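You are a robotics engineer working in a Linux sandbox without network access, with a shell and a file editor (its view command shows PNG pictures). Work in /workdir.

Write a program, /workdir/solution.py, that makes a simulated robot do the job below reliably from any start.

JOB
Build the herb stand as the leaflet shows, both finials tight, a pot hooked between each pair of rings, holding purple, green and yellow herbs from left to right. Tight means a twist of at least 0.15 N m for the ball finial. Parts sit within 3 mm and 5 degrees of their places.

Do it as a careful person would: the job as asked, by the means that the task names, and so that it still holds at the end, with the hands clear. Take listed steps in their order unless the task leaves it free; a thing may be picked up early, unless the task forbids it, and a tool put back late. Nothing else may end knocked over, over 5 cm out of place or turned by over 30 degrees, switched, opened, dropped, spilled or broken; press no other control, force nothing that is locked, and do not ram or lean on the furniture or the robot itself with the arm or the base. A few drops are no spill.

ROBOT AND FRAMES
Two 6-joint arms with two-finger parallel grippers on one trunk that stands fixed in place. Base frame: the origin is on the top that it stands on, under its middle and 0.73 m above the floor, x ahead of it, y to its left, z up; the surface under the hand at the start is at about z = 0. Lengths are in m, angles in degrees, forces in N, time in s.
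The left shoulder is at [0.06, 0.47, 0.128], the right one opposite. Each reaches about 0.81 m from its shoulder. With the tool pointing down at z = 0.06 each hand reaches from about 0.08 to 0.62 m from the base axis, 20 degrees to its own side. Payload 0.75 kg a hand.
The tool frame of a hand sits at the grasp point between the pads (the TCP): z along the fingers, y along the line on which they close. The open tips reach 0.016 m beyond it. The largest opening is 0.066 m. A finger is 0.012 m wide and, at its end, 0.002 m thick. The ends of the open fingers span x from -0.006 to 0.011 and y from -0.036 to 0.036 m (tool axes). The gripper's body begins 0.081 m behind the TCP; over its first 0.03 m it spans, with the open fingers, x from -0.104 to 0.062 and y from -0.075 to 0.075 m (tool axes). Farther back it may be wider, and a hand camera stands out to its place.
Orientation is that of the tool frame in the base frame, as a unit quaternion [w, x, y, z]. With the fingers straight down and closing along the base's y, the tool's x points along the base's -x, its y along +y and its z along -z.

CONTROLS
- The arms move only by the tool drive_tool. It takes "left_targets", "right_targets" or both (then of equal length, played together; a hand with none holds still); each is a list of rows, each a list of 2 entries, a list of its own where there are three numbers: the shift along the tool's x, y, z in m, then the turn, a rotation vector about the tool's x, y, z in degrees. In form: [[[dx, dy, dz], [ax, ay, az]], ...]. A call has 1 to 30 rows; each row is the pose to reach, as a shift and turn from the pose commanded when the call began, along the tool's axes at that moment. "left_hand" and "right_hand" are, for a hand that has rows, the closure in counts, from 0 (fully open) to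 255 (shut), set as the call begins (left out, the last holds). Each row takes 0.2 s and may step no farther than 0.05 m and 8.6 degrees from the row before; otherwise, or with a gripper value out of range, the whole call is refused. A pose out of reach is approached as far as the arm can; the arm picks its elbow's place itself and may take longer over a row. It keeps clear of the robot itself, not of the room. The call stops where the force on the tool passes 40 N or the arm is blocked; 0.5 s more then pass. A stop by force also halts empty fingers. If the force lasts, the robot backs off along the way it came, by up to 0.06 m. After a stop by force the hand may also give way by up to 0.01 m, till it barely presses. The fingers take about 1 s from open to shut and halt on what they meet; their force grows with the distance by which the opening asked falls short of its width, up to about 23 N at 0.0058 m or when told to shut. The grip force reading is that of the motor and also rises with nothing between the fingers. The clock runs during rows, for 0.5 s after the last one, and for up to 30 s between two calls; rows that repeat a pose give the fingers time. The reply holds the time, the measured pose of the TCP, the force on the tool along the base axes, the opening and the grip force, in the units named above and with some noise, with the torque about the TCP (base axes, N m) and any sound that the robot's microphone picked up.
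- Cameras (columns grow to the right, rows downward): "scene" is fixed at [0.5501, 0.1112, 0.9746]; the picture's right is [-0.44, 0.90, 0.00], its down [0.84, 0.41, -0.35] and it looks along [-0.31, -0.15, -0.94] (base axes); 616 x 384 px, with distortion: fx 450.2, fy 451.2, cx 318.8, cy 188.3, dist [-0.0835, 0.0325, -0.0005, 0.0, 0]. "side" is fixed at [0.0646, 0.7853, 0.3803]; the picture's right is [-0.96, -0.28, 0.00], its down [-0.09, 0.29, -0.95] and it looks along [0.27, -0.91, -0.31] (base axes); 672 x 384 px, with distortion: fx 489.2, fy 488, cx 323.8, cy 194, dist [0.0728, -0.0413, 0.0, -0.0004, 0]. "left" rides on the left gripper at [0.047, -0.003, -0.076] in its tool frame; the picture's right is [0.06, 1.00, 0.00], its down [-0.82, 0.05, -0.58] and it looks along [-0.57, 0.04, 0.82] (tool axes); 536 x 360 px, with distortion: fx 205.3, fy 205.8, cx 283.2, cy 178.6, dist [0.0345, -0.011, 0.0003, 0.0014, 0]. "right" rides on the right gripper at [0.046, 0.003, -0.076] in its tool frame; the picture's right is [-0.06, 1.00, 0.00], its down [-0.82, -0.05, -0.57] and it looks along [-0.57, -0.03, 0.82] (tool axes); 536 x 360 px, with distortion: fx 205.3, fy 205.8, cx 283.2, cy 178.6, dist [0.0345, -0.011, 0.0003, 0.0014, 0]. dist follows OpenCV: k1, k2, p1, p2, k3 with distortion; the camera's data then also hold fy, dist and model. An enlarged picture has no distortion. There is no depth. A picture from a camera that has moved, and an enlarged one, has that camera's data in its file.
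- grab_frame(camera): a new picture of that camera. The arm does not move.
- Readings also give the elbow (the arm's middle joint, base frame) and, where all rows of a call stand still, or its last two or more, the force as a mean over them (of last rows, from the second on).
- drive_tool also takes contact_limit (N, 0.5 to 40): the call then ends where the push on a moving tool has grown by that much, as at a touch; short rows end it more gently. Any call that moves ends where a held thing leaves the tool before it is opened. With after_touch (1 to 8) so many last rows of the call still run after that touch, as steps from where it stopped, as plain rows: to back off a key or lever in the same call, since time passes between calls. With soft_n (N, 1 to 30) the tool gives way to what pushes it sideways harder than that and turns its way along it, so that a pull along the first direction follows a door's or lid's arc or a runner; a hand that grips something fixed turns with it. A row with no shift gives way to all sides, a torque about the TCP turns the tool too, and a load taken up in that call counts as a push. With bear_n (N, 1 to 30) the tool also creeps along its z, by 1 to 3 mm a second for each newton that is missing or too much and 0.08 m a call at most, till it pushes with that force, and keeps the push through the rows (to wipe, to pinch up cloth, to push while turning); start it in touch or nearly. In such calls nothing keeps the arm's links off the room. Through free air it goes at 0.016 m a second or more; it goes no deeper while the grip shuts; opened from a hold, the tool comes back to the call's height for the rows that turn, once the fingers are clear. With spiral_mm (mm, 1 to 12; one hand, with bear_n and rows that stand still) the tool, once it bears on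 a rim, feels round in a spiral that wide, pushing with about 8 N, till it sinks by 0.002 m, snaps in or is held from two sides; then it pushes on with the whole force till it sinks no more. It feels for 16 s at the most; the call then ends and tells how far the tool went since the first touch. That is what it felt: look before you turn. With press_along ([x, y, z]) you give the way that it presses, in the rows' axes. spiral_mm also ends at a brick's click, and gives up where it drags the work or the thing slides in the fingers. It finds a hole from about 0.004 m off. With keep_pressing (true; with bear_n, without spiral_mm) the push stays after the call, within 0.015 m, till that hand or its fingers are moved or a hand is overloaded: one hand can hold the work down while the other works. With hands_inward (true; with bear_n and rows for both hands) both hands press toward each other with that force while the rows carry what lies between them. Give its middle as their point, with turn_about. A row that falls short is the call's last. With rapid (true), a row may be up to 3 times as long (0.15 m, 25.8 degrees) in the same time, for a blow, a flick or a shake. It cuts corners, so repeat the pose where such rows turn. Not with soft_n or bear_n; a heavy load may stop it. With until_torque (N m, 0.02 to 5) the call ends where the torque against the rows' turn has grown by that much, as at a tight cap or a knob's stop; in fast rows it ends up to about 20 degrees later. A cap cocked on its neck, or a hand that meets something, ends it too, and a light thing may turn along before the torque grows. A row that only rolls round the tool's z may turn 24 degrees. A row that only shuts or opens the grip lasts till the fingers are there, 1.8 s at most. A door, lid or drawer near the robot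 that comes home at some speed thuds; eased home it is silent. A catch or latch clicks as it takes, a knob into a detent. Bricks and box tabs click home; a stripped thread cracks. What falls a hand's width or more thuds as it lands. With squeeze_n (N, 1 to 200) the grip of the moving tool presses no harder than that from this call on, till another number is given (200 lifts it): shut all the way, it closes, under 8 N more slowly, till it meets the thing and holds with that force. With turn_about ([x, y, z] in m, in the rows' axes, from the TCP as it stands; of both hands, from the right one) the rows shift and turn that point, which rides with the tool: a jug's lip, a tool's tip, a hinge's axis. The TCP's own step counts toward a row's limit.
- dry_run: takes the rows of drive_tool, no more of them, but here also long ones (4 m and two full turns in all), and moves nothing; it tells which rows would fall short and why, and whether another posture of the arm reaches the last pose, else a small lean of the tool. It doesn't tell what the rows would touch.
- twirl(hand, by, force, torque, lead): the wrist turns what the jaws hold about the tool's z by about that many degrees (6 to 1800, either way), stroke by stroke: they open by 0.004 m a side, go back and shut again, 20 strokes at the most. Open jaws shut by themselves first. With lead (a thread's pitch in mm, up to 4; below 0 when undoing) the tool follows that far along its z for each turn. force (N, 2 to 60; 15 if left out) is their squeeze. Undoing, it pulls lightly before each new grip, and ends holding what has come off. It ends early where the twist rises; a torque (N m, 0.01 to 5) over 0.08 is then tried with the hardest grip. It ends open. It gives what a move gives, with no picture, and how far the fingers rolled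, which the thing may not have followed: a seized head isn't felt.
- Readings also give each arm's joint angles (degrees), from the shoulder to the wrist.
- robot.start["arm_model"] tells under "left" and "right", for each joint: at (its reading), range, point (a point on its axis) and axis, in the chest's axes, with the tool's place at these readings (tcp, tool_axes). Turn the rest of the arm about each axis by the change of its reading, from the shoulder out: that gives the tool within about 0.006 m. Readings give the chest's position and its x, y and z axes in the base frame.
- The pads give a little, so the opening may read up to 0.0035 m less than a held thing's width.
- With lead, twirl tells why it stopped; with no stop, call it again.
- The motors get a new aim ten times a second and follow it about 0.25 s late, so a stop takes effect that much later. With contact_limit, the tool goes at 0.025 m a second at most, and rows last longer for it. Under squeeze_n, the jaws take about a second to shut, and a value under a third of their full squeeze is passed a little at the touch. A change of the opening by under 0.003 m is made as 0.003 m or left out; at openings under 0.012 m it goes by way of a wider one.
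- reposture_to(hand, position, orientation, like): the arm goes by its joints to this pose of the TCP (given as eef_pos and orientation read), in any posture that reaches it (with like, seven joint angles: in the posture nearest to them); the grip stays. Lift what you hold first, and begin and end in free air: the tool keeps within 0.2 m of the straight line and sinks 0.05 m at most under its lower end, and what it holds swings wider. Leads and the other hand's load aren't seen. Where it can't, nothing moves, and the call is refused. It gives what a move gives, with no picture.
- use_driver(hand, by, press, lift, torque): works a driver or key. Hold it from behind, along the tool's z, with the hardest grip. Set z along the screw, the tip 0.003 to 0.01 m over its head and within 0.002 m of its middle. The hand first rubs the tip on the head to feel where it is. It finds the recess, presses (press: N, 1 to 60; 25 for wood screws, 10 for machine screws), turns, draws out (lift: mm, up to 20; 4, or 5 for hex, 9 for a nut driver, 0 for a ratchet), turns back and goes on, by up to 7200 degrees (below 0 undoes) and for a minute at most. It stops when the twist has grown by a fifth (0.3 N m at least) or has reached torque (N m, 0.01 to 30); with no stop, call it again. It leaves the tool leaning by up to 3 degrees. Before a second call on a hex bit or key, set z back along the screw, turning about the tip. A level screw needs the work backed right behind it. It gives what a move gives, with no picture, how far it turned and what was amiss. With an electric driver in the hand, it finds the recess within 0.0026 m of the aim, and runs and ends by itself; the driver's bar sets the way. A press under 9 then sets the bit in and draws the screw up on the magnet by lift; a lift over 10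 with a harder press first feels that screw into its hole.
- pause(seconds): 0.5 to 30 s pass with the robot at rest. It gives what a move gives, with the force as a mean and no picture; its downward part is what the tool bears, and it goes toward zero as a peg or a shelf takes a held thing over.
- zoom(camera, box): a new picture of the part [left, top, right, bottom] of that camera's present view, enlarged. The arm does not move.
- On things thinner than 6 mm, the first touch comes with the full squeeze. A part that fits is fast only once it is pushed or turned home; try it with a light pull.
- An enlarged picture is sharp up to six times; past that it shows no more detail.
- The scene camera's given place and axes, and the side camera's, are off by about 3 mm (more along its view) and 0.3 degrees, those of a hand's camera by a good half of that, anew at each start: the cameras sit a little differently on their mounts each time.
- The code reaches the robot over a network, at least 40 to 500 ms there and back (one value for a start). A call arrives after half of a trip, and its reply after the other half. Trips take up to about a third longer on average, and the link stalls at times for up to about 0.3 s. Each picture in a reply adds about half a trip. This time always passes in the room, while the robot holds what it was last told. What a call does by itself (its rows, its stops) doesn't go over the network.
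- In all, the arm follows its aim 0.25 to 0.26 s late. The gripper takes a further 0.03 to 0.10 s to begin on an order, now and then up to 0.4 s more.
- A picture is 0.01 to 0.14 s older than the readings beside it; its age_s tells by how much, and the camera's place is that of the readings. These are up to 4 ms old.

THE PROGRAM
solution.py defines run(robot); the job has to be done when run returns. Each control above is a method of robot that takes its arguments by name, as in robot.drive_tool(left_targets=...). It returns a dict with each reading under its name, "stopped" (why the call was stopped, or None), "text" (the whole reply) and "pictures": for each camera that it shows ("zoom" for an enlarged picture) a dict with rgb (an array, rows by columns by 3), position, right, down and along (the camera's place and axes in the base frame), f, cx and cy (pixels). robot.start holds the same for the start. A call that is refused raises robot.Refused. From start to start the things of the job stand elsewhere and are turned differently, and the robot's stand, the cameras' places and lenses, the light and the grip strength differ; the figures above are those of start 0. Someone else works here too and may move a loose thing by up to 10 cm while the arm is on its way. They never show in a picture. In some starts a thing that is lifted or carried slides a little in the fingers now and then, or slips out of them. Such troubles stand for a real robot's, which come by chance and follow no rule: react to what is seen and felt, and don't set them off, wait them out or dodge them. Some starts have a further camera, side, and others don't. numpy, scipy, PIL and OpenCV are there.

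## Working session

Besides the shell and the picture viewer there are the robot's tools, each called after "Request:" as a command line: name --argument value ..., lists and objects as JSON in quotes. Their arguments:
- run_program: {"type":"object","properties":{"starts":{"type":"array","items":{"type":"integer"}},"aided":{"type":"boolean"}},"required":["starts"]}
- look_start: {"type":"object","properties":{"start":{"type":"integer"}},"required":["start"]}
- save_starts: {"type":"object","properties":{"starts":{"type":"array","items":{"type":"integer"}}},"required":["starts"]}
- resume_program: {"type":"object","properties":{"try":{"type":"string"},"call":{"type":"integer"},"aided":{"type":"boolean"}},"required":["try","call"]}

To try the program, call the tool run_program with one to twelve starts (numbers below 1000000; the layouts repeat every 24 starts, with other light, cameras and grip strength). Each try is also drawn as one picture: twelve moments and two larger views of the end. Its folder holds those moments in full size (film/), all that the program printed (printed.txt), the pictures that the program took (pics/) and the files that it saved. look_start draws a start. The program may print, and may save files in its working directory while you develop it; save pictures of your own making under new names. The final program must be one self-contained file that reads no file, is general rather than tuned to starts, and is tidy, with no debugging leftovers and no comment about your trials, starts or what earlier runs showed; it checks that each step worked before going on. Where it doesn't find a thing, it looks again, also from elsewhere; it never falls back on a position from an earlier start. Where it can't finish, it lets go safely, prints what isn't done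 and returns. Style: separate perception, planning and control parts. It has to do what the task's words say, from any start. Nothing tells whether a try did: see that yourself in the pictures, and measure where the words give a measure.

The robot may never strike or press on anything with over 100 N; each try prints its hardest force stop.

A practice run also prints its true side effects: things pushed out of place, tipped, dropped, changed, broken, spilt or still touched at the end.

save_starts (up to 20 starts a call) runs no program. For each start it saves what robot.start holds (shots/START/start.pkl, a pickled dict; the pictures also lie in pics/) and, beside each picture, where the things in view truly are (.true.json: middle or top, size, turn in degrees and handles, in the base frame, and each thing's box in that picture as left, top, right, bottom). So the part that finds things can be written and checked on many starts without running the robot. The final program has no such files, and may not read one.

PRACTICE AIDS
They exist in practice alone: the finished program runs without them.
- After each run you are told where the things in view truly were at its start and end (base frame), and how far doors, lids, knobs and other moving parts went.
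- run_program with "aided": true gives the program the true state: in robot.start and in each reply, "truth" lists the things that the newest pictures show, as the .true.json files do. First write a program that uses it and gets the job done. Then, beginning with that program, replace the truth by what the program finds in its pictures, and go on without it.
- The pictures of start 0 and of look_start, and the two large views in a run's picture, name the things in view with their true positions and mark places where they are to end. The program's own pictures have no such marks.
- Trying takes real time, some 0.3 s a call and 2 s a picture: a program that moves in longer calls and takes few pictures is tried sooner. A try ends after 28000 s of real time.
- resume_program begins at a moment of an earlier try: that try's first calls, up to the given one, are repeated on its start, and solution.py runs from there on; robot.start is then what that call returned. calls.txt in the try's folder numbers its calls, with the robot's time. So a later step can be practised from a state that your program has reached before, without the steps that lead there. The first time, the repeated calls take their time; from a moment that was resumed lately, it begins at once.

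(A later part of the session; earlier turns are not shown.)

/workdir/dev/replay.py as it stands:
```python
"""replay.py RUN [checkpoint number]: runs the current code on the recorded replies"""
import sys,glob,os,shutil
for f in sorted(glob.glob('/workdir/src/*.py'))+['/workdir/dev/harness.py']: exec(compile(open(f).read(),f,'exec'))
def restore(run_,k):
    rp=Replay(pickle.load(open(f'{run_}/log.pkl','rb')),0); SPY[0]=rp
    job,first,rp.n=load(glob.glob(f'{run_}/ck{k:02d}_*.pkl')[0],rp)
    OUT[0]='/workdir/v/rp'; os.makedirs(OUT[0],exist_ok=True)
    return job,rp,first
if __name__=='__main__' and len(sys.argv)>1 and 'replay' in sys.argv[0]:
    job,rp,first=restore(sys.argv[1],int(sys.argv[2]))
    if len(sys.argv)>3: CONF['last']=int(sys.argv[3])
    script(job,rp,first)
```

```bash
cd /workdir; grep -n "^TABLE\|^BOUNDS\|^PLINTHS" -A2 src/b_solids.py | cut -c1-160; ls runs/043_start210/pics | grep -v json | grep -v zoom | tail -16 | tr '\n' ' '; rm -f v/m.png; python3 mont.py v/m.png 3 0.8 $(ls runs/043_start210/pics/*.png | grep -v zoom | tail -20 | grep "scene\|side" | tail -2) $(ls runs/043_start210/pics/*_right.png | tail -8 | sed -n '1p;3p;5p') $(ls runs/043_start206/film/*.png | tail -1) $(ls runs/043_start206/pics/*zoom.png | tail -60 | sed -n '1p;20p;40p'); sed -n 135,396p src/g_plan.py
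```

```text
91:TABLE = Shape([Solid(box(20, 0, 360, 580, -30, 0), PINE, shown=False)])
92:BOUNDS = Shape([hidden(box(0, -655, 700, 50, -30, 900)), hidden(box(435, 0, 50, 700, -30, 900)), hidden(box(0, 0, 900, 900, -30, 0))])
93:PLINTHS = Shape([hidden(lathe([(56, 0), (56, 60), (40, 130)], sides=10)),
94-                 hidden(np.concatenate([lathe([(28, 120)], sides=8), lathe([(70, 700)], at=(-240, 0, 0), sides=8)]))]
95-                + [hidden(lathe(profile, at=(60, s * 470, 0), sides=10)) for s in BOTH
924_right.png 925_left.png 935_right.png 940_right.png 944_right.png 949_scene.png 956_side.png 963_scene.png 971_left.png 972_left.png 980_left.png 981_left.png 989_left.png 990_left.png 997_left.png 998_left.png     def where(self):
        return pose(apply(self.base.world, Z * STUD_TOP * MM)) @ self.local

    def holds(self, part):
        return part.tight and super().holds(part)


class HookSeat(Seat):
    """A pot's place on the round rail. The pot comes from the robot's side and meets the rail with the flare of its hook."""

    def where(self):
        return pose(self.base.world[:3, 3], turn(Z, wrap(heading(self.base.world[:3, 1]) - 90, 180))) @ self.local

    def shift(self, height):
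        return Z * height - self.where()[:3, 0] * np.interp(height, [0.004, 0.012, 0.024, 0.031], [0, 0.0014, 0.0014, 0.012])


Rating = collections.namedtuple("Rating", "cost spin tool", defaults=[None, None])
Leg = collections.namedtuple("Leg", "cost hold place taker", defaults=[None])


def cheapest(legs):
    return min(legs, key=lambda leg: leg.cost, default=None)


class Planner:
    """Chooses holds, each a hand and a grasp, and ways. It shuns tool poses that are like those which have failed."""

    REGRASP = 1.5

    def __init__(self, world):
        self.world, self.failures = world, collections.defaultdict(list)

    def obstacles(self, hand, but=(), other_arm=True):
        world = self.world
        others = world.limbs[OTHER[hand]].bodies if other_arm else []
        return world.things(list(but) + [world.limbs[hand].held]) + [world.bounds] + others

    def room(self, hand, tools, gap, obstacles, most=0.012):
        """For each tool pose, the joints' slack in degrees and the clearance, which is below zero if out of reach."""
        limb = self.world.limbs[hand]
        q = limb.joints_for(tools)
        slack, clear = limb.kin.slack(q), np.full(len(q), -1.0)
        if np.any(slack > 0):
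            clear[slack > 0] = clearance(*arm_balls(limb, q[slack > 0], gap), obstacles, most)
        return slack, clear

    def rate(self, part, place, holds=None):
        """The cost of holding a part at a place, for each hold that will do there, with the best of the part's symmetric turns.

        The hold that the part is in counts as it really is, and needs nothing to spare.
        """
        kind, rated = part.kind, {}
        for hand, grasp in itertools.product(HANDS, kind.grasps) if holds is None else holds:
            limb, obstacles = self.world.limbs[hand], self.obstacles(hand, [part], other_arm=False)
            actual = limb.held is part and grasp is part.grasp
            tools = place.at @ kind.spins @ (inverse(part.local) if actual else grasp.tool)
            spare = 0 if actual else place.spare
            tilt, slope = np.arccos(np.clip(-tools[:, 2, 2], -1, 1)) / DEG, np.arcsin(np.minimum(np.abs(tools[:, 2, 1]), 1)) / DEG
            left = np.flatnonzero((tilt < min(place.tilt, 78 - 10 * spare)) & (slope < place.slope + 5 * actual))
            slack, clear = np.full(len(tools), 15.0), np.full(len(tools), 0.012)
            back = standoff(kind, grasp)
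            for station in [tools] + [tools @ pose(-Z * d) for d in (back, back / 2)] + [pose(shift) @ tools for shift in place.way]:
                if len(left):
                    s, c = self.room(hand, station[left], grasp.opening, obstacles)
                    slack[left], clear[left] = np.minimum(slack[left], s), np.minimum(clear[left], c)
                    left = left[(s > 2.5 * spare) & (c > 0.003 * (spare - 1))]
            if len(left):
                cost = (tilt / 45) ** 2 + (limb.joints_for(tools)[:, 5] / 240) ** 2 + grasp.cost
                cost += np.interp(slack, [0, 7, 15], [3.5, 0.5, 0]) + 1 - clear / 0.012
                cost += self.stigma(hand, tools)
                best = left[np.argmin(cost[left])]
                rated[hand, grasp] = Rating(cost[best], kind.spins[best], tools[best])
        return rated

    def stigma(self, hand, tools):
        """What it costs that a hand has failed at poses like these."""
        cost = np.zeros(len(tools))
        for failed, weight in self.failures[hand]:
            off = inverse(failed) @ tools
            likeness = np.maximum(1 - Rotation.from_matrix(off[:, :3, :3]).magnitude() / (45 * DEG), 0)
            cost += (0.5 + weight * likeness) * (np.linalg.norm(off[:, :3, 3], axis=1) < 0.06)
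        return cost

    def spin_for(self, part, place, hold):
        """The best of a part's symmetric turns for a hold at a place; None if none will do."""
        rated = self.rate(part, place, [hold])
        return rated[hold].spin if rated else None

    def free_spots(self, part):
        """Spots where a part can be put down, those with the most room first: a few in the middle, and a few on each side."""
        world = self.world
        grid = itertools.product((-0.26, -0.22, -0.18, -0.145, -0.12, -0.1, -0.05, 0, 0.05, 0.11), np.arange(-0.45, 0.46, 0.05), [0])
        spots = apply(world.board.world, list(grid))
        floors = np.array([[world.floor(at + 0.04 * d, POTS) for d in (X, -X, Y, -Y)] for at in spots])
        spots[:, 2] = floors[:, 0]
        others, aside = world.things([part, world.table, world.board]), spots[:, 1] - world.board.world[1, 3]
        low = clearance(spots[:, None] + Z * 0.012 + lathe([(24, 0)], sides=10) * MM, 0.0, others + [world.board], 0.004)
        wide = clearance(spots[:, None] + Z * 0.04, 0.0, others, 0.12)
        around = clearance(spots[:, None] + Z * 0.15, 0.0, others, 0.2)
        free = (np.ptp(floors, axis=1) == 0) & (floors[:, 0] < 0.01) & (low > 0.0035) & (wide > 0.055) & (spots[:, 0] > 0.06)
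        zones, kept = np.digitize(aside, [-0.17, 0.17]), []
        for k in np.argsort(0.15 * np.abs(aside) - wide - 0.5 * around):
            full = sum(zones[j] == zones[k] for j in kept) >= (3 if zones[k] == 1 else 2)
            if free[k] and not full and all(np.linalg.norm(spots[k] - spots[j]) > 0.06 for j in kept):
                kept.append(k)
        return spots[kept]

    def relays(self, part, rest):
        """Places on the free spots where a part rests in a given way."""
        kind, others = part.kind, self.world.things([part, self.world.table])
        yaws = [0] if kind.round and rest[2, 2] > 0.9 else range(0, 360, 45)
        for at, yaw in itertools.product(self.free_spots(part), yaws):
            turned = pose(rotation=turn(Z, yaw)) @ rest
            placed = shifted(turned, at - apply(turned, kind.shape.middle) * [1, 1, 0])
            if clearance(apply(placed, kind.skin)[None] + Z * 0.004, 0.0, others)[0] > 0.003:
                yield Place(placed)

    def resting_places(self, part):
        """Where a held part can be set aside: a rail on its bearers, other parts on a free spot."""
        if part.kind not in RAILS:
            for rest in part.kind.rests:
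                yield from self.relays(part, rest)
            return
        for roll, x in itertools.product((0, 90, -90), (-0.154, -0.096, -0.125)):
            placed = self.world.board.world @ pose((x, 0, BEARER_TOP * MM + 0.006), turn(Y, roll))
            if clearance(apply(placed, part.kind.skin)[None], 0.0, self.world.loose())[0] > 0.01:
                yield Place(placed)

    def route(self, part, here, goal):
        """The first leg of the best way to a goal, for a part that starts in one of the holds rated in here; None if there is none."""
        direct = [Leg(here[hold].cost + rating.cost, hold, goal) for hold, rating in self.rate(part, goal, here).items()]
        if not here or (direct and cheapest(direct).cost < 2.5 * self.REGRASP):
            return cheapest(direct)
        detours = self.hand_overs if part.kind in (PLATES, *RAILS) else self.stopovers
        return cheapest(direct + list(detours(part, here, self.rate(part, goal))))

    def stopovers(self, part, here, there):
        """Legs to places where a part is put down for a new grasp; one that lies may have to be turned round first."""
        def link(a, b):
            return cheapest(Leg(a[hold].cost + b[hold].cost, hold, None) for hold in a if hold in b)

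        stops = [(there, 0.0)] if there else []
        for rest in part.kind.rests[:2]:
            legs, onward, stops = [], stops, []
            for place in self.relays(part, rest) if onward else ():
                rated = self.rate(part, place)
                stop = self.REGRASP + 2.5 * abs(place.at[1, 3])
                rests = [stop + leg.cost + cost for later, cost in onward if (leg := link(rated, later))]
                if rests:
                    stops.append((rated, min(rests)))
                    if first := link(here, rated):
                        legs.append(Leg(first.cost + min(rests), first.hold, place))
            if legs:
                return legs
        return []

    def hand_overs(self, part, here, there):
        """Legs to places in the air where the other hand takes a part over."""
        for x, z, roll in itertools.product((-0.11, -0.06), (0.16, 0.22), (-45, 45, -25, 25)):
            place = Place(self.world.board.world @ pose((x, 0, z), turn(Y, roll)), slope=55)
            givers, takers = self.rate(part, place, here), self.rate(part, place, there)
            for (hand, grasp), given in givers.items():
                tool = place.at @ given.spin @ (inverse(part.local) if part.grasp else grasp.tool)
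                giver = [Node(tool @ pose(Y * s * grasp.opening / 2), shape=FINGERS[s]) for s in BOTH] + [Node(tool, shape=PALM)]
                for taker, taken in takers.items():
                    if taker[0] != hand:
                        tools = place.at @ taken.spin @ taker[1].tool @ [pose(-Z * d) for d in (0, 0.03)]
                        clear = self.room(taker[0], tools, taker[1].opening, giver, 0.02)[1].min()
                        cost = here[hand, grasp].cost + given.cost + taken.cost + there[taker].cost + self.REGRASP
                        if clear > 0.004:
                            yield Leg(cost + 3 * (1 - clear / 0.02), (hand, grasp), place, taker)

    def vantages(self, hand, points, but=()):
        """Tool poses, best first, from which a free hand sees some points well, and across the other hand's view."""
        world, target, tools = self.world, points.mean(0), []
        limb, other = world.limbs[hand], world.limbs[OTHER[hand]]
        for yaw, away, slope, aside in itertools.product(range(0, 360, 15), (0.17, 0.22, 0.28), (28, 42), (28, 42)):
            axes = pointing_down(yaw, aside + slope - 90)
            tools.append(pose(target - turn(Z, yaw) @ turn(Y, slope) @ X * away - axes @ limb.camera.local[:3, 3], axes))
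        tools = np.array(tools)
        slack, clear = self.room(hand, tools, WIDEST, self.obstacles(hand), 0.02)
        screens = [b for b in world.things([world.foot, world.board, world.table, *but]) + other.bodies]
        rated = []
        for tool in tools[(slack > 4) & (clear > 0.018)]:
            eye = apply(tool, limb.camera.local[:3, 3])
            seen = np.mean(cast(eye, unit(points - eye), screens)[0] > np.linalg.norm(points - eye, axis=1))
            across = abs(math.sin((heading(target - eye) - heading(target - other.camera.world[:3, 3])) * DEG))
            rated.append((2 * seen + 0.6 * across - 3 * np.linalg.norm(target - eye) - (limb.joints_for(tool)[5] / 200) ** 2, tool))
        return [tool for _, tool in sorted(rated, key=lambda r: -r[0])]

    def ladder(self, limb, end, clear_of):
        """Joint readings that rise from a tool pose as far as there is room: straight up, or aslant where that gets higher."""
        outward, best = unit((end[:3, 3] - limb.kin.shoulder) * [1, 1, 0]), []
        heights = np.arange(0, 0.3, RUNG)
        for slant in (0 * outward, -0.6 * outward, 0.8 * outward, np.cross(Z, outward), np.cross(outward, Z)):
            rungs = limb.joints_for(np.array([shifted(end, (Z + slant) * h) for h in heights]))
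            clear = clear_of(rungs)
            least = np.minimum(clear[0] - 0.002 + 0.1 * heights, 0.01) if slant.any() else min(clear[0] - 0.002, 0.002)
            count = 1 + int(np.cumprod(((limb.kin.slack(rungs) > 0) & (clear > least))[1:]).sum())
            if not len(best) or count > len(best) + 2:
                best = rungs[:count]
            if end[2, 3] + RUNG * len(best) > 0.27:
                break
        return best

    def way_out(self, limb, clear_of):
        """Joint readings that lead a hand out of a tight spot, each step the way that gains the most room."""
        way, tool = [limb.q], limb.hand.world
        steps = 0.01 * unit([d for d in itertools.product((-1, 0, 1), repeat=3) if any(d)])
        for _ in range(12):
            q = limb.joints_for(np.array([shifted(tool, step) for step in steps]))
            now, clear = clear_of(way[-1][None])[0], clear_of(q)
            allowed = (clear > now - 0.0005) & (limb.kin.slack(q) > min(0, limb.kin.slack(way[-1])))
            if now > 0.02 or not allowed.any():
                break
            best = np.argmax(np.where(allowed, clear + 0.05 * steps @ (Z - tool[:3, 2]), -1))
            way, tool = way + [q[best]], shifted(tool, steps[best])
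        return np.array(way)

    def way_over(self, limb, start, goal, clear_of):
        """Legs from one tool pose to another: up, across and down, as low as leaves room. None if there is no such way."""
        ends = [self.ladder(limb, end, clear_of) for end in (start, goal)]
        best, best_clear = None, 0.002
        for height in np.arange(min(start[2, 3], goal[2, 3]), max(start[2, 3], goal[2, 3]) + 0.25, 2 * RUNG):
            up, down = (rungs[:max(1, round((height - end[2, 3]) / RUNG) + 1)] for rungs, end in zip(ends, (start, goal)))
            for via in ([], [np.r_[up[-1][0], -8, 75, 0, 100, up[-1][5]], np.r_[down[-1][0], -8, 75, 0, 100, down[-1][5]]]):
                corners = [up[-1], *via, down[-1]]
                across = np.concatenate([np.linspace(a, b, 2 + int(np.max(np.abs(b - a) / [1.5, 1.5, 1.5, 4, 4, 6])))
                                         for a, b in zip(corners, corners[1:])])
                clear = clear_of(across).min() if limb.kin.slack(across).min() >= min(0, limb.kin.slack(up[-1])) - 1 else -1
                clear = min(clear, 0.01 + clear / 4) if via else clear
                if clear > best_clear:
                    best, best_clear = [up, across, down[::-1]], clear
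                if clear >= 0.02:
                    return best
        return best

    def gauge(self, hand, gap):
        """A function that tells the clearance of an arm and its load for sets of joint readings."""
        limb, obstacles = self.world.limbs[hand], self.obstacles(hand)
        load = None if limb.held is None else apply(limb.held.local, limb.held.kind.skin)
        return lambda q: clearance(*arm_balls(limb, q, gap, load), obstacles)

    def lowest(self, hand):
        """The tool pose straight below a hand at which it, or its load, first meets something."""
        limb = self.world.limbs[hand]
        tools = np.array([shifted(limb.hand.world, -Z * depth) for depth in np.arange(0, 0.4, 0.002)])
        q = limb.joints_for(tools)
        clear, slack = self.gauge(hand, limb.gap)(q), limb.kin.slack(q)
        return tools[np.cumprod((clear > min(clear[0], 0) - 0.001) & (slack >= min(slack[0], 0))).sum() - 1]

    def way_to(self, hand, goal, gap):
        """Legs of joint readings that lead a hand to a tool pose; None if there is no way."""
        limb, clear_of = self.world.limbs[hand], self.gauge(hand, gap)
        if limb.kin.slack(limb.joints_for(goal)) < 0 or clear_of(limb.joints_for(goal[None]))[0] < -0.004:
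            return None
        if way := self.way_over(limb, limb.hand.world, goal, clear_of):
            return way
        out = self.way_out(limb, clear_of)
        way = self.way_over(limb, limb.true_pose(out[-1]), goal, clear_of)
        return way and [out] + way
```

View /workdir/v/m.png

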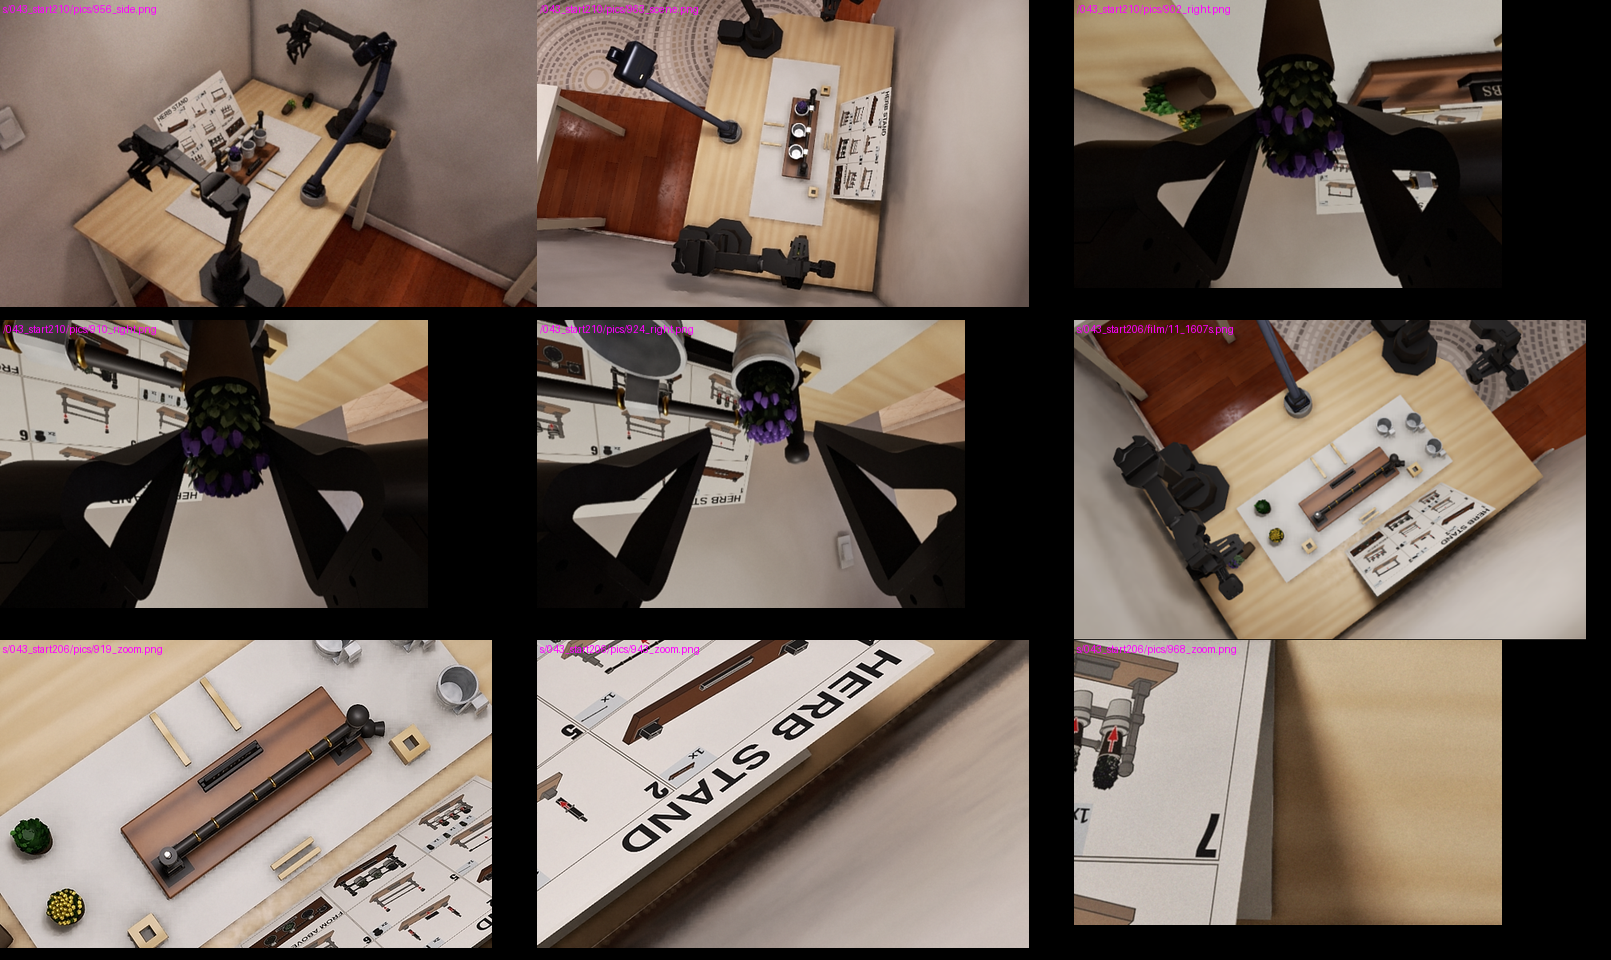

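```bash
cd /workdir; ls; ls src; wc -l src/*; grep -n "def viewpoints" -A45 src/*.py | head -150
```

```text
build.py
build.sh
dev
ed.py
final_1.py
final_2.py
final_3.py
herbs
m.png
mont.py
pics
runs
shots
solution.py
src
src_037
src_042
src_c10
src_c4
src_c5
src_c6
src_c7
src_c8
src_c9
src_f1
src_f2
src_f3
src_old
src_pre12
start0
v
a_basics.py
b_solids.py
c_kin.py
d_world.py
e_fit.py
f_eyes.py
g_plan.py
h_ctrl.py
i_job.py
j_job.py
   110 src/a_basics.py
   234 src/b_solids.py
    72 src/c_kin.py
   277 src/d_world.py
   295 src/e_fit.py
   422 src/f_eyes.py
   396 src/g_plan.py
   211 src/h_ctrl.py
   131 src/i_job.py
   527 src/j_job.py
  2675 total
src/i_job.py:38:    def viewpoints(self):
src/i_job.py-39-        """Yields camera after camera: the fixed ones with the arms parked, then the hands' from over the table."""
src/i_job.py-40-        self.park_both()
src/i_job.py-41-        yield from (camera for camera in ("scene", "side", "scene") if camera in self.eyes.whole)
src/i_job.py-42-        for hand in HANDS:
src/i_job.py-43-            for x, y in ((0.24, 0.3), (0.36, 0.3), (0.33, 0.14), (0.2, 0.1)):
src/i_job.py-44-                with contextlib.suppress(NoWay):
src/i_job.py-45-                    self.arms[hand].travel(pose((x, SIDE[hand] * y, 0.28), pointing_down(0, 15)))
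src/i_job.py-46-                    if self.world.board is not None:
src/i_job.py-47-                        self.eyes.look([hand])
src/i_job.py-48-                    yield hand
src/i_job.py-49-            self.park(hand)
src/i_job.py-50-
src/i_job.py-51-    def survey(self):
src/i_job.py-52-        world, eyes = self.world, self.eyes
src/i_job.py-53-        eyes.find_mounts()
src/i_job.py-54-        camera = next((camera for camera in self.viewpoints() if eyes.find_board(camera)), None)
src/i_job.py-55-        if camera is None:
src/i_job.py-56-            raise Trouble("the foot of the stand is not to be seen")
src/i_job.py-57-        eyes.find_leaflet([eyes.shoot(camera)])
src/i_job.py-58-        for hand in HANDS:
src/i_job.py-59-            for at, yaw in (((-0.08, 0.14, 0.23), 0), ((-0.03, 0.2, 0.24), -90)):
src/i_job.py-60-                with contextlib.suppress(NoWay):
src/i_job.py-61-                    self.arms[hand].travel(world.board.world @ pose(np.multiply(at, [1, SIDE[hand], 1]), pointing_down(SIDE[hand] * yaw)))
src/i_job.py-62-                    eyes.look([hand])
src/i_job.py-63-                    self.check_holders(hand)
src/i_job.py-64-            self.park(hand)
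src/i_job.py-65-        self.search()
src/i_job.py-66-
src/i_job.py-67-    def missing(self):
src/i_job.py-68-        return {kind: count - len(self.world.of_kind(kind)) for kind, count in KIT.items() if len(self.world.of_kind(kind)) < count}
src/i_job.py-69-
src/i_job.py-70-    def check_holders(self, camera, may_lean=False):
src/i_job.py-71-        """Looks whether missing parts stand in the board's holders. A post that has slipped back into one may lean."""
src/i_job.py-72-        world, eyes = self.world, self.eyes
src/i_job.py-73-        for kind, home in HOLDERS:
src/i_job.py-74-            part = Part(kind, world.board.world @ pose(np.array(home) * MM))
src/i_job.py-75-            part.spotter = camera
src/i_job.py-76-            known = any(np.linalg.norm(other.middle - part.middle) < 0.02 for other in world.of_kind(kind))
src/i_job.py-77-            if kind in self.missing() and not known and eyes.faces(camera, part.middle) and not eyes.doubted(camera, part):
src/i_job.py-78-                part.doubt_on_floor(0.6, 1.5)
src/i_job.py-79-                if (eyes.presence(camera, part) or 0) > 0.7 or (may_lean and kind is POSTS and eyes.leans(camera, part)):
src/i_job.py-80-                    world.parts.append(part)
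src/i_job.py-81-
src/i_job.py-82-    def search(self):
src/i_job.py-83-        """Looks for the parts of the kit whose places aren't known."""
```

```bash
cd /workdir; cat dev/smoke.py; cat dev/sm2.sh; grep -n "class Planner" -A230 solution.py
```

```text
"""smoke.py START [seed]: blind dry run of planning and code paths on a layout built from the truth; ideal arm, stub eyes"""
exec(open('/workdir/dev/replay.py').read().replace("if __name__","if 0 and __name__"))
import re; exec(open('/workdir/dev/script.py').read()); OUT[0]='/tmp'
class Ideal(Spy):
    def __init__(s,start): s.start,s.n,s.t,s.truth,s.Refused,s.log=start,0,0,None,KeyError,[]; s.gap={h:.066 for h in HANDS}; s.width=None; s.T=0; s.strokes=0
    def drive_tool(s,**k):
        s.n+=1; P={}; r={'stopped':None,'text':''}
        for h,a in s.job.arms.items():
            if h+'_targets' in k:
                d,t=k[h+'_targets'][-1]; P[h]=nudge(a.command,np.r_[d,np.array(t)*DEG]); s.t+=.2*len(k[h+'_targets'])+.5
                if h+'_hand' in k: s.gap[h]=s.width if k[h+'_hand']==255 else .066*(1-k[h+'_hand']/255); s.T=0
                if t==[0,0,3] or np.allclose(t,[0,0,3]): s.T+=.06
                if 'until_torque' in k:
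                    s.strokes+=1
                    if s.strokes%8==0: r['stopped']='torque'
            p=P.get(h,a.limb.read); x,y,z,w=Rotation.from_matrix(p[:3,:3]).as_quat()
            r.update({h+'_eef_pos':p[:3,3],h+'_orientation':[w,x,y,z],h+'_finger_gap':s.gap[h],h+'_finger_force':0,h+'_ft_force':[0,0,0],h+'_torque':[0,0,s.T]})
        return r
def build(n,seed=None):
    st=pickle.load(open(f'/workdir/shots/{n}/start.pkl','rb')); rb=Ideal(st); SPY[0]=rb; job=rb.job=Job(rb); w=job.world
    T=json.load(open(f'/workdir/shots/{n}/pics/000_scene.true.json')); T=T if isinstance(T,list) else T['things']
    f=[t for t in T if 'foot' in t['name']][0]; b=Node(pose(np.array(f['centre'])*[1,1,0]),shape=BOARD); w.anchor(b,Node(np.eye(4),None,b,FOOT))
    l=[t for t in T if t['name']=='leaflet']; w.leaflet=Node(pose(np.array(l[0]['centre'])*[1,1,0],turn(Z,l[0]['yaw']+90)),shape=LEAFLET) if l else None
    rng=np.random.default_rng(seed)
    for key,kind in (('post',POSTS),('plate',PLATES),('square rail',SQUARE_RAILS),('round rail',ROUND_RAILS),('finial',FINIALS),('pot',POTS),('bunch',HERBS)):
        for t in T:
            if key in t['name']:
                R=turn(Z,t['yaw']+90 if seed is None or kind not in (POTS,FINIALS,HERBS) else rng.uniform(0,360))@(kind.rests[1][:3,:3] if t['tilt']>45 else np.eye(3))
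                p=Part(kind,pose(np.array(t['centre'])-R@kind.shape.middle,R)); p.colour=t['name'].split()[0] if kind is HERBS else None; p.hues=[HERB_HUES[p.colour]] if p.colour else []
                c=p.middle; p.local[2,3]+=w.floor(c,kind)-apply(p.local,kind.shape.points)[:,2].min() if kind in (HERBS,FINIALS,POTS) else 0
                w.parts.append(p)
    if seed is not None:
        for p in w.parts:
            if p.kind in (POTS,FINIALS,HERBS):
                home=p.local
                for _ in range(30):
                    p.local=shifted(home,np.r_[rng.uniform(-.07,.07,2),0]); sk=apply(p.local,p.kind.skin); p.local[2,3]+=w.floor(p.middle,p.kind)-sk[:,2].min(); sk=apply(p.local,p.kind.skin)
                    if clearance(sk[None],0.,[b for b in w.things([p,w.table,w.board])])[0]>.02 and clearance(sk[None]+Z*.004,0.,[w.board])[0]>.002 and w.floor(p.middle,p.kind)<.01 and abs(p.middle[1])<.5: break
                else: p.local=home
    if os.environ.get('DROP'):
        for key in os.environ['DROP'].split(','):
            kind=globals()[key]; p=w.of_kind(kind)[rng.integers(len(w.of_kind(kind)))]; home=p.local; c=p.middle
            for k in range(400):
                if kind in RAILS: R=turn(Z,rng.normal(0,6))@turn(Y,rng.choice([90,-90]) if kind is SQUARE_RAILS else rng.uniform(-90,90))
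                else: R=turn(Z,rng.uniform(0,360))@kind.rests[rng.integers(1,len(kind.rests))][:3,:3]
                at=c+np.r_[rng.uniform(-1,1,2)*(.02 if kind in RAILS else .04+k*.0003),0]
                p.local=pose(at-R@kind.shape.middle,R); sk=apply(p.local,kind.skin); p.local[2,3]+=w.floor(p.middle,kind)-sk[:,2].min()
                if kind in RAILS: p.local=w.lay(kind,p.local,p.middle+Z)
                sk=apply(p.local,kind.skin)
                if clearance(sk[None]+Z*.003,0.,w.things([p,w.table]))[0]>.002: break
            else: p.local=home
    for a in job.arms.values(): a.FRICTION=np.full(6,1e-6)
    return job,rb
Eyes.look=lambda s,h,f=(),c=(),**k: list(f)
Eyes.reconsider=lambda s,c,p: None
Eyes.confirm_colour=lambda s,c,p: s.world.name_herbs() or True
Eyes.follow_foot=lambda s,c: None
Eyes.presence=lambda s,c,p: 1.0
Scout.search=lambda s: None
_p0=Handler.seize
def _pick(s,arm,part,grasp): SPY[0].width=grasp.width-.001; return _p0(s,arm,part,grasp)
Handler.seize=_pick
def smoke(n,seed=None):
    job,rb=build(n,seed); so=sys.stdout; sys.stdout=io.StringIO(); t=time.time()
    try: script(job,rb,1)
    except Exception: traceback.print_exc(file=sys.stdout)
    txt=sys.stdout.getvalue(); sys.stdout=so
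    txt=re.sub(r"ROUTE finial.*(via|direct).*\n","",txt) if not os.environ.get('V') else txt
    keep=[l[:130] for l in dict.fromkeys(txt.split("\n")) if l and (not l.startswith(('   ','===')) or 'watcher False' in l or 'File' in l) and not (l.endswith("'direct')") and 'spare 1.0' in l and not os.environ.get('V')) and l!='UNDONE ()']
    print(f'--- {n} {seed} cpu {time.time()-t:.0f} t {rb.t:.0f}', *keep, sep='\n', flush=True)
if 'smoke' in sys.argv[0]:
    for a in sys.argv[1:]: smoke(*map(int,a.split(':')))
#!/bin/bash
# sm2.sh cases... : smoke tests on two cores
a=(); b=(); i=0; for x in "$@"; do if (( i++ % 2 )); then b+=($x); else a+=($x); fi; done
cd /workdir; OMP_NUM_THREADS=1 python3 dev/smoke.py ${a[@]} > /tmp/s1.txt 2>&1 & OMP_NUM_THREADS=1 python3 dev/smoke.py ${b[@]} > /tmp/s2.txt 2>&1; wait; cat /tmp/s1.txt /tmp/s2.txt
1578:class Planner:
1579-    """Chooses holds, each a hand and a grasp, and ways. It shuns tool poses that are like those which have failed."""
1580-
1581-    REGRASP = 1.5
1582-
1583-    def __init__(self, world):
1584-        self.world, self.failures = world, collections.defaultdict(list)
1585-
1586-    def obstacles(self, hand, but=(), other_arm=True):
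1587-        world = self.world
1588-        others = world.limbs[OTHER[hand]].bodies if other_arm else []
1589-        return world.things(list(but) + [world.limbs[hand].held]) + [world.bounds] + others
1590-
1591-    def room(self, hand, tools, gap, obstacles, most=0.012):
1592-        """For each tool pose, the joints' slack in degrees and the clearance, which is below zero if out of reach."""
1593-        limb = self.world.limbs[hand]
1594-        q = limb.joints_for(tools)
1595-        slack, clear = limb.kin.slack(q), np.full(len(q), -1.0)
1596-        if np.any(slack > 0):
1597-            clear[slack > 0] = clearance(*arm_balls(limb, q[slack > 0], gap), obstacles, most)
1598-        return slack, clear
1599-
1600-    def rate(self, part, place, holds=None):
1601-        """The cost of holding a part at a place, for each hold that will do there, with the best of the part's symmetric turns.
1602-
1603-        The hold that the part is in counts as it really is, and needs nothing to spare.
1604-        """
1605-        kind, rated = part.kind, {}
1606-        for hand, grasp in itertools.product(HANDS, kind.grasps) if holds is None else holds:
1607-            limb, obstacles = self.world.limbs[hand], self.obstacles(hand, [part], other_arm=False)
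1608-            actual = limb.held is part and grasp is part.grasp
1609-            tools = place.at @ kind.spins @ (inverse(part.local) if actual else grasp.tool)
1610-            spare = 0 if actual else place.spare
1611-            tilt, slope = np.arccos(np.clip(-tools[:, 2, 2], -1, 1)) / DEG, np.arcsin(np.minimum(np.abs(tools[:, 2, 1]), 1)) / DEG
1612-            left = np.flatnonzero((tilt < min(place.tilt, 78 - 10 * spare)) & (slope < place.slope + 5 * actual))
1613-            slack, clear = np.full(len(tools), 15.0), np.full(len(tools), 0.012)
1614-            back = standoff(kind, grasp)
1615-            for station in [tools] + [tools @ pose(-Z * d) for d in (back, back / 2)] + [pose(shift) @ tools for shift in place.way]:
1616-                if len(left):
1617-                    s, c = self.room(hand, station[left], grasp.opening, obstacles)
1618-                    slack[left], clear[left] = np.minimum(slack[left], s), np.minimum(clear[left], c)
1619-                    left = left[(s > 2.5 * spare) & (c > 0.003 * (spare - 1))]
1620-            if len(left):
1621-                cost = (tilt / 45) ** 2 + (limb.joints_for(tools)[:, 5] / 240) ** 2 + grasp.cost
1622-                cost += np.interp(slack, [0, 7, 15], [3.5, 0.5, 0]) + 1 - clear / 0.012
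1623-                cost += self.stigma(hand, tools)
1624-                best = left[np.argmin(cost[left])]
1625-                rated[hand, grasp] = Rating(cost[best], kind.spins[best], tools[best])
1626-        return rated
1627-
1628-    def stigma(self, hand, tools):
1629-        """What it costs that a hand has failed at poses like these."""
1630-        cost = np.zeros(len(tools))
1631-        for failed, weight in self.failures[hand]:
1632-            off = inverse(failed) @ tools
1633-            likeness = np.maximum(1 - Rotation.from_matrix(off[:, :3, :3]).magnitude() / (45 * DEG), 0)
1634-            cost += (0.5 + weight * likeness) * (np.linalg.norm(off[:, :3, 3], axis=1) < 0.06)
1635-        return cost
1636-
1637-    def spin_for(self, part, place, hold):
1638-        """The best of a part's symmetric turns for a hold at a place; None if none will do."""
1639-        rated = self.rate(part, place, [hold])
1640-        return rated[hold].spin if rated else None
1641-
1642-    def free_spots(self, part):
1643-        """Spots where a part can be put down, those with the most room first: a few in the middle, and a few on each side."""
1644-        world = self.world
1645-        grid = itertools.product((-0.26, -0.22, -0.18, -0.145, -0.12, -0.1, -0.05, 0, 0.05, 0.11), np.arange(-0.45, 0.46, 0.05), [0])
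1646-        spots = apply(world.board.world, list(grid))
1647-        floors = np.array([[world.floor(at + 0.04 * d, POTS) for d in (X, -X, Y, -Y)] for at in spots])
1648-        spots[:, 2] = floors[:, 0]
1649-        others, aside = world.things([part, world.table, world.board]), spots[:, 1] - world.board.world[1, 3]
1650-        low = clearance(spots[:, None] + Z * 0.012 + lathe([(24, 0)], sides=10) * MM, 0.0, others + [world.board], 0.004)
1651-        wide = clearance(spots[:, None] + Z * 0.04, 0.0, others, 0.12)
1652-        around = clearance(spots[:, None] + Z * 0.15, 0.0, others, 0.2)
1653-        free = (np.ptp(floors, axis=1) == 0) & (floors[:, 0] < 0.01) & (low > 0.0035) & (wide > 0.055) & (spots[:, 0] > 0.06)
1654-        zones, kept = np.digitize(aside, [-0.17, 0.17]), []
1655-        for k in np.argsort(0.15 * np.abs(aside) - wide - 0.5 * around):
1656-            full = sum(zones[j] == zones[k] for j in kept) >= (3 if zones[k] == 1 else 2)
1657-            if free[k] and not full and all(np.linalg.norm(spots[k] - spots[j]) > 0.06 for j in kept):
1658-                kept.append(k)
1659-        return spots[kept]
1660-
1661-    def relays(self, part, rest):
1662-        """Places on the free spots where a part rests in a given way."""
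1663-        kind, others = part.kind, self.world.things([part, self.world.table])
1664-        yaws = [0] if kind.round and rest[2, 2] > 0.9 else range(0, 360, 45)
1665-        for at, yaw in itertools.product(self.free_spots(part), yaws):
1666-            turned = pose(rotation=turn(Z, yaw)) @ rest
1667-            placed = shifted(turned, at - apply(turned, kind.shape.middle) * [1, 1, 0])
1668-            if clearance(apply(placed, kind.skin)[None] + Z * 0.004, 0.0, others)[0] > 0.003:
1669-                yield Place(placed)
1670-
1671-    def resting_places(self, part):
1672-        """Where a held part can be set aside: a rail on its bearers, other parts on a free spot."""
1673-        if part.kind not in RAILS:
1674-            for rest in part.kind.rests:
1675-                yield from self.relays(part, rest)
1676-            return
1677-        for roll, x in itertools.product((0, 90, -90), (-0.154, -0.096, -0.125)):
1678-            placed = self.world.board.world @ pose((x, 0, BEARER_TOP * MM + 0.006), turn(Y, roll))
1679-            if clearance(apply(placed, part.kind.skin)[None], 0.0, self.world.loose())[0] > 0.01:
1680-                yield Place(placed)
1681-
1682-    def route(self, part, here, goal):
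1683-        """The first leg of the best way to a goal, for a part that starts in one of the holds rated in here; None if there is none."""
1684-        direct = [Leg(here[hold].cost + rating.cost, hold, goal) for hold, rating in self.rate(part, goal, here).items()]
1685-        if not here or (direct and cheapest(direct).cost < 2.5 * self.REGRASP):
1686-            return cheapest(direct)
1687-        detours = self.hand_overs if part.kind in (PLATES, *RAILS) else self.stopovers
1688-        return cheapest(direct + list(detours(part, here, self.rate(part, goal))))
1689-
1690-    def stopovers(self, part, here, there):
1691-        """Legs to places where a part is put down for a new grasp; one that lies may have to be turned round first."""
1692-        def link(a, b):
1693-            return cheapest(Leg(a[hold].cost + b[hold].cost, hold, None) for hold in a if hold in b)
1694-
1695-        stops = [(there, 0.0)] if there else []
1696-        for rest in part.kind.rests[:2]:
1697-            legs, onward, stops = [], stops, []
1698-            for place in self.relays(part, rest) if onward else ():
1699-                rated = self.rate(part, place)
1700-                stop = self.REGRASP + 2.5 * abs(place.at[1, 3])
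1701-                rests = [stop + leg.cost + cost for later, cost in onward if (leg := link(rated, later))]
1702-                if rests:
1703-                    stops.append((rated, min(rests)))
1704-                    if first := link(here, rated):
1705-                        legs.append(Leg(first.cost + min(rests), first.hold, place))
1706-            if legs:
1707-                return legs
1708-        return []
1709-
1710-    def hand_overs(self, part, here, there):
1711-        """Legs to places in the air where the other hand takes a part over."""
1712-        for x, z, roll in itertools.product((-0.11, -0.06), (0.16, 0.22), (-45, 45, -25, 25)):
1713-            place = Place(self.world.board.world @ pose((x, 0, z), turn(Y, roll)), slope=55)
1714-            givers, takers = self.rate(part, place, here), self.rate(part, place, there)
1715-            for (hand, grasp), given in givers.items():
1716-                tool = place.at @ given.spin @ (inverse(part.local) if part.grasp else grasp.tool)
1717-                giver = [Node(tool @ pose(Y * s * grasp.opening / 2), shape=FINGERS[s]) for s in BOTH] + [Node(tool, shape=PALM)]
1718-                for taker, taken in takers.items():
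1719-                    if taker[0] != hand:
1720-                        tools = place.at @ taken.spin @ taker[1].tool @ [pose(-Z * d) for d in (0, 0.03)]
1721-                        clear = self.room(taker[0], tools, taker[1].opening, giver, 0.02)[1].min()
1722-                        cost = here[hand, grasp].cost + given.cost + taken.cost + there[taker].cost + self.REGRASP
1723-                        if clear > 0.004:
1724-                            yield Leg(cost + 3 * (1 - clear / 0.02), (hand, grasp), place, taker)
1725-
1726-    def vantages(self, hand, points, but=()):
1727-        """Tool poses, best first, from which a free hand sees some points well, and across the other hand's view."""
1728-        world, target, tools = self.world, points.mean(0), []
1729-        limb, other = world.limbs[hand], world.limbs[OTHER[hand]]
1730-        for yaw, away, slope, aside in itertools.product(range(0, 360, 15), (0.17, 0.22, 0.28), (28, 42), (28, 42)):
1731-            axes = pointing_down(yaw, aside + slope - 90)
1732-            tools.append(pose(target - turn(Z, yaw) @ turn(Y, slope) @ X * away - axes @ limb.camera.local[:3, 3], axes))
1733-        tools = np.array(tools)
1734-        slack, clear = self.room(hand, tools, WIDEST, self.obstacles(hand), 0.02)
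1735-        screens = [b for b in world.things([world.foot, world.board, world.table, *but]) + other.bodies]
1736-        rated = []
1737-        for tool in tools[(slack > 4) & (clear > 0.018)]:
1738-            eye = apply(tool, limb.camera.local[:3, 3])
1739-            seen = np.mean(cast(eye, unit(points - eye), screens)[0] > np.linalg.norm(points - eye, axis=1))
1740-            across = abs(math.sin((heading(target - eye) - heading(target - other.camera.world[:3, 3])) * DEG))
1741-            rated.append((2 * seen + 0.6 * across - 3 * np.linalg.norm(target - eye) - (limb.joints_for(tool)[5] / 200) ** 2, tool))
1742-        return [tool for _, tool in sorted(rated, key=lambda r: -r[0])]
1743-
1744-    def ladder(self, limb, end, clear_of):
1745-        """Joint readings that rise from a tool pose as far as there is room: straight up, or aslant where that gets higher."""
1746-        outward, best = unit((end[:3, 3] - limb.kin.shoulder) * [1, 1, 0]), []
1747-        heights = np.arange(0, 0.3, RUNG)
1748-        for slant in (0 * outward, -0.6 * outward, 0.8 * outward, np.cross(Z, outward), np.cross(outward, Z)):
1749-            rungs = limb.joints_for(np.array([shifted(end, (Z + slant) * h) for h in heights]))
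1750-            clear = clear_of(rungs)
1751-            least = np.minimum(clear[0] - 0.002 + 0.1 * heights, 0.01) if slant.any() else min(clear[0] - 0.002, 0.002)
1752-            count = 1 + int(np.cumprod(((limb.kin.slack(rungs) > 0) & (clear > least))[1:]).sum())
1753-            if not len(best) or count > len(best) + 2:
1754-                best = rungs[:count]
1755-            if end[2, 3] + RUNG * len(best) > 0.27:
1756-                break
1757-        return best
1758-
1759-    def way_out(self, limb, clear_of):
1760-        """Joint readings that lead a hand out of a tight spot, each step the way that gains the most room."""
1761-        way, tool = [limb.q], limb.hand.world
1762-        steps = 0.01 * unit([d for d in itertools.product((-1, 0, 1), repeat=3) if any(d)])
1763-        for _ in range(12):
1764-            q = limb.joints_for(np.array([shifted(tool, step) for step in steps]))
1765-            now, clear = clear_of(way[-1][None])[0], clear_of(q)
1766-            allowed = (clear > now - 0.0005) & (limb.kin.slack(q) > min(0, limb.kin.slack(way[-1])))
1767-            if now > 0.02 or not allowed.any():
1768-                break
1769-            best = np.argmax(np.where(allowed, clear + 0.05 * steps @ (Z - tool[:3, 2]), -1))
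1770-            way, tool = way + [q[best]], shifted(tool, steps[best])
1771-        return np.array(way)
1772-
1773-    def way_over(self, limb, start, goal, clear_of):
1774-        """Legs from one tool pose to another: up, across and down, as low as leaves room. None if there is no such way."""
1775-        ends = [self.ladder(limb, end, clear_of) for end in (start, goal)]
1776-        best, best_clear = None, 0.002
1777-        for height in np.arange(min(start[2, 3], goal[2, 3]), max(start[2, 3], goal[2, 3]) + 0.25, 2 * RUNG):
1778-            up, down = (rungs[:max(1, round((height - end[2, 3]) / RUNG) + 1)] for rungs, end in zip(ends, (start, goal)))
1779-            for via in ([], [np.r_[up[-1][0], -8, 75, 0, 100, up[-1][5]], np.r_[down[-1][0], -8, 75, 0, 100, down[-1][5]]]):
1780-                corners = [up[-1], *via, down[-1]]
1781-                across = np.concatenate([np.linspace(a, b, 2 + int(np.max(np.abs(b - a) / [1.5, 1.5, 1.5, 4, 4, 6])))
1782-                                         for a, b in zip(corners, corners[1:])])
1783-                clear = clear_of(across).min() if limb.kin.slack(across).min() >= min(0, limb.kin.slack(up[-1])) - 1 else -1
1784-                clear = min(clear, 0.01 + clear / 4) if via else clear
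1785-                if clear > best_clear:
1786-                    best, best_clear = [up, across, down[::-1]], clear
1787-                if clear >= 0.02:
1788-                    return best
1789-        return best
1790-
1791-    def gauge(self, hand, gap):
1792-        """A function that tells the clearance of an arm and its load for sets of joint readings."""
1793-        limb, obstacles = self.world.limbs[hand], self.obstacles(hand)
1794-        load = None if limb.held is None else apply(limb.held.local, limb.held.kind.skin)
1795-        return lambda q: clearance(*arm_balls(limb, q, gap, load), obstacles)
1796-
1797-    def lowest(self, hand):
1798-        """The tool pose straight below a hand at which it, or its load, first meets something."""
1799-        limb = self.world.limbs[hand]
1800-        tools = np.array([shifted(limb.hand.world, -Z * depth) for depth in np.arange(0, 0.4, 0.002)])
1801-        q = limb.joints_for(tools)
1802-        clear, slack = self.gauge(hand, limb.gap)(q), limb.kin.slack(q)
1803-        return tools[np.cumprod((clear > min(clear[0], 0) - 0.001) & (slack >= min(slack[0], 0))).sum() - 1]
1804-
1805-    def way_to(self, hand, goal, gap):
1806-        """Legs of joint readings that lead a hand to a tool pose; None if there is no way."""
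1807-        limb, clear_of = self.world.limbs[hand], self.gauge(hand, gap)
1808-        if limb.kin.slack(limb.joints_for(goal)) < 0 or clear_of(limb.joints_for(goal[None]))[0] < -0.004:
```

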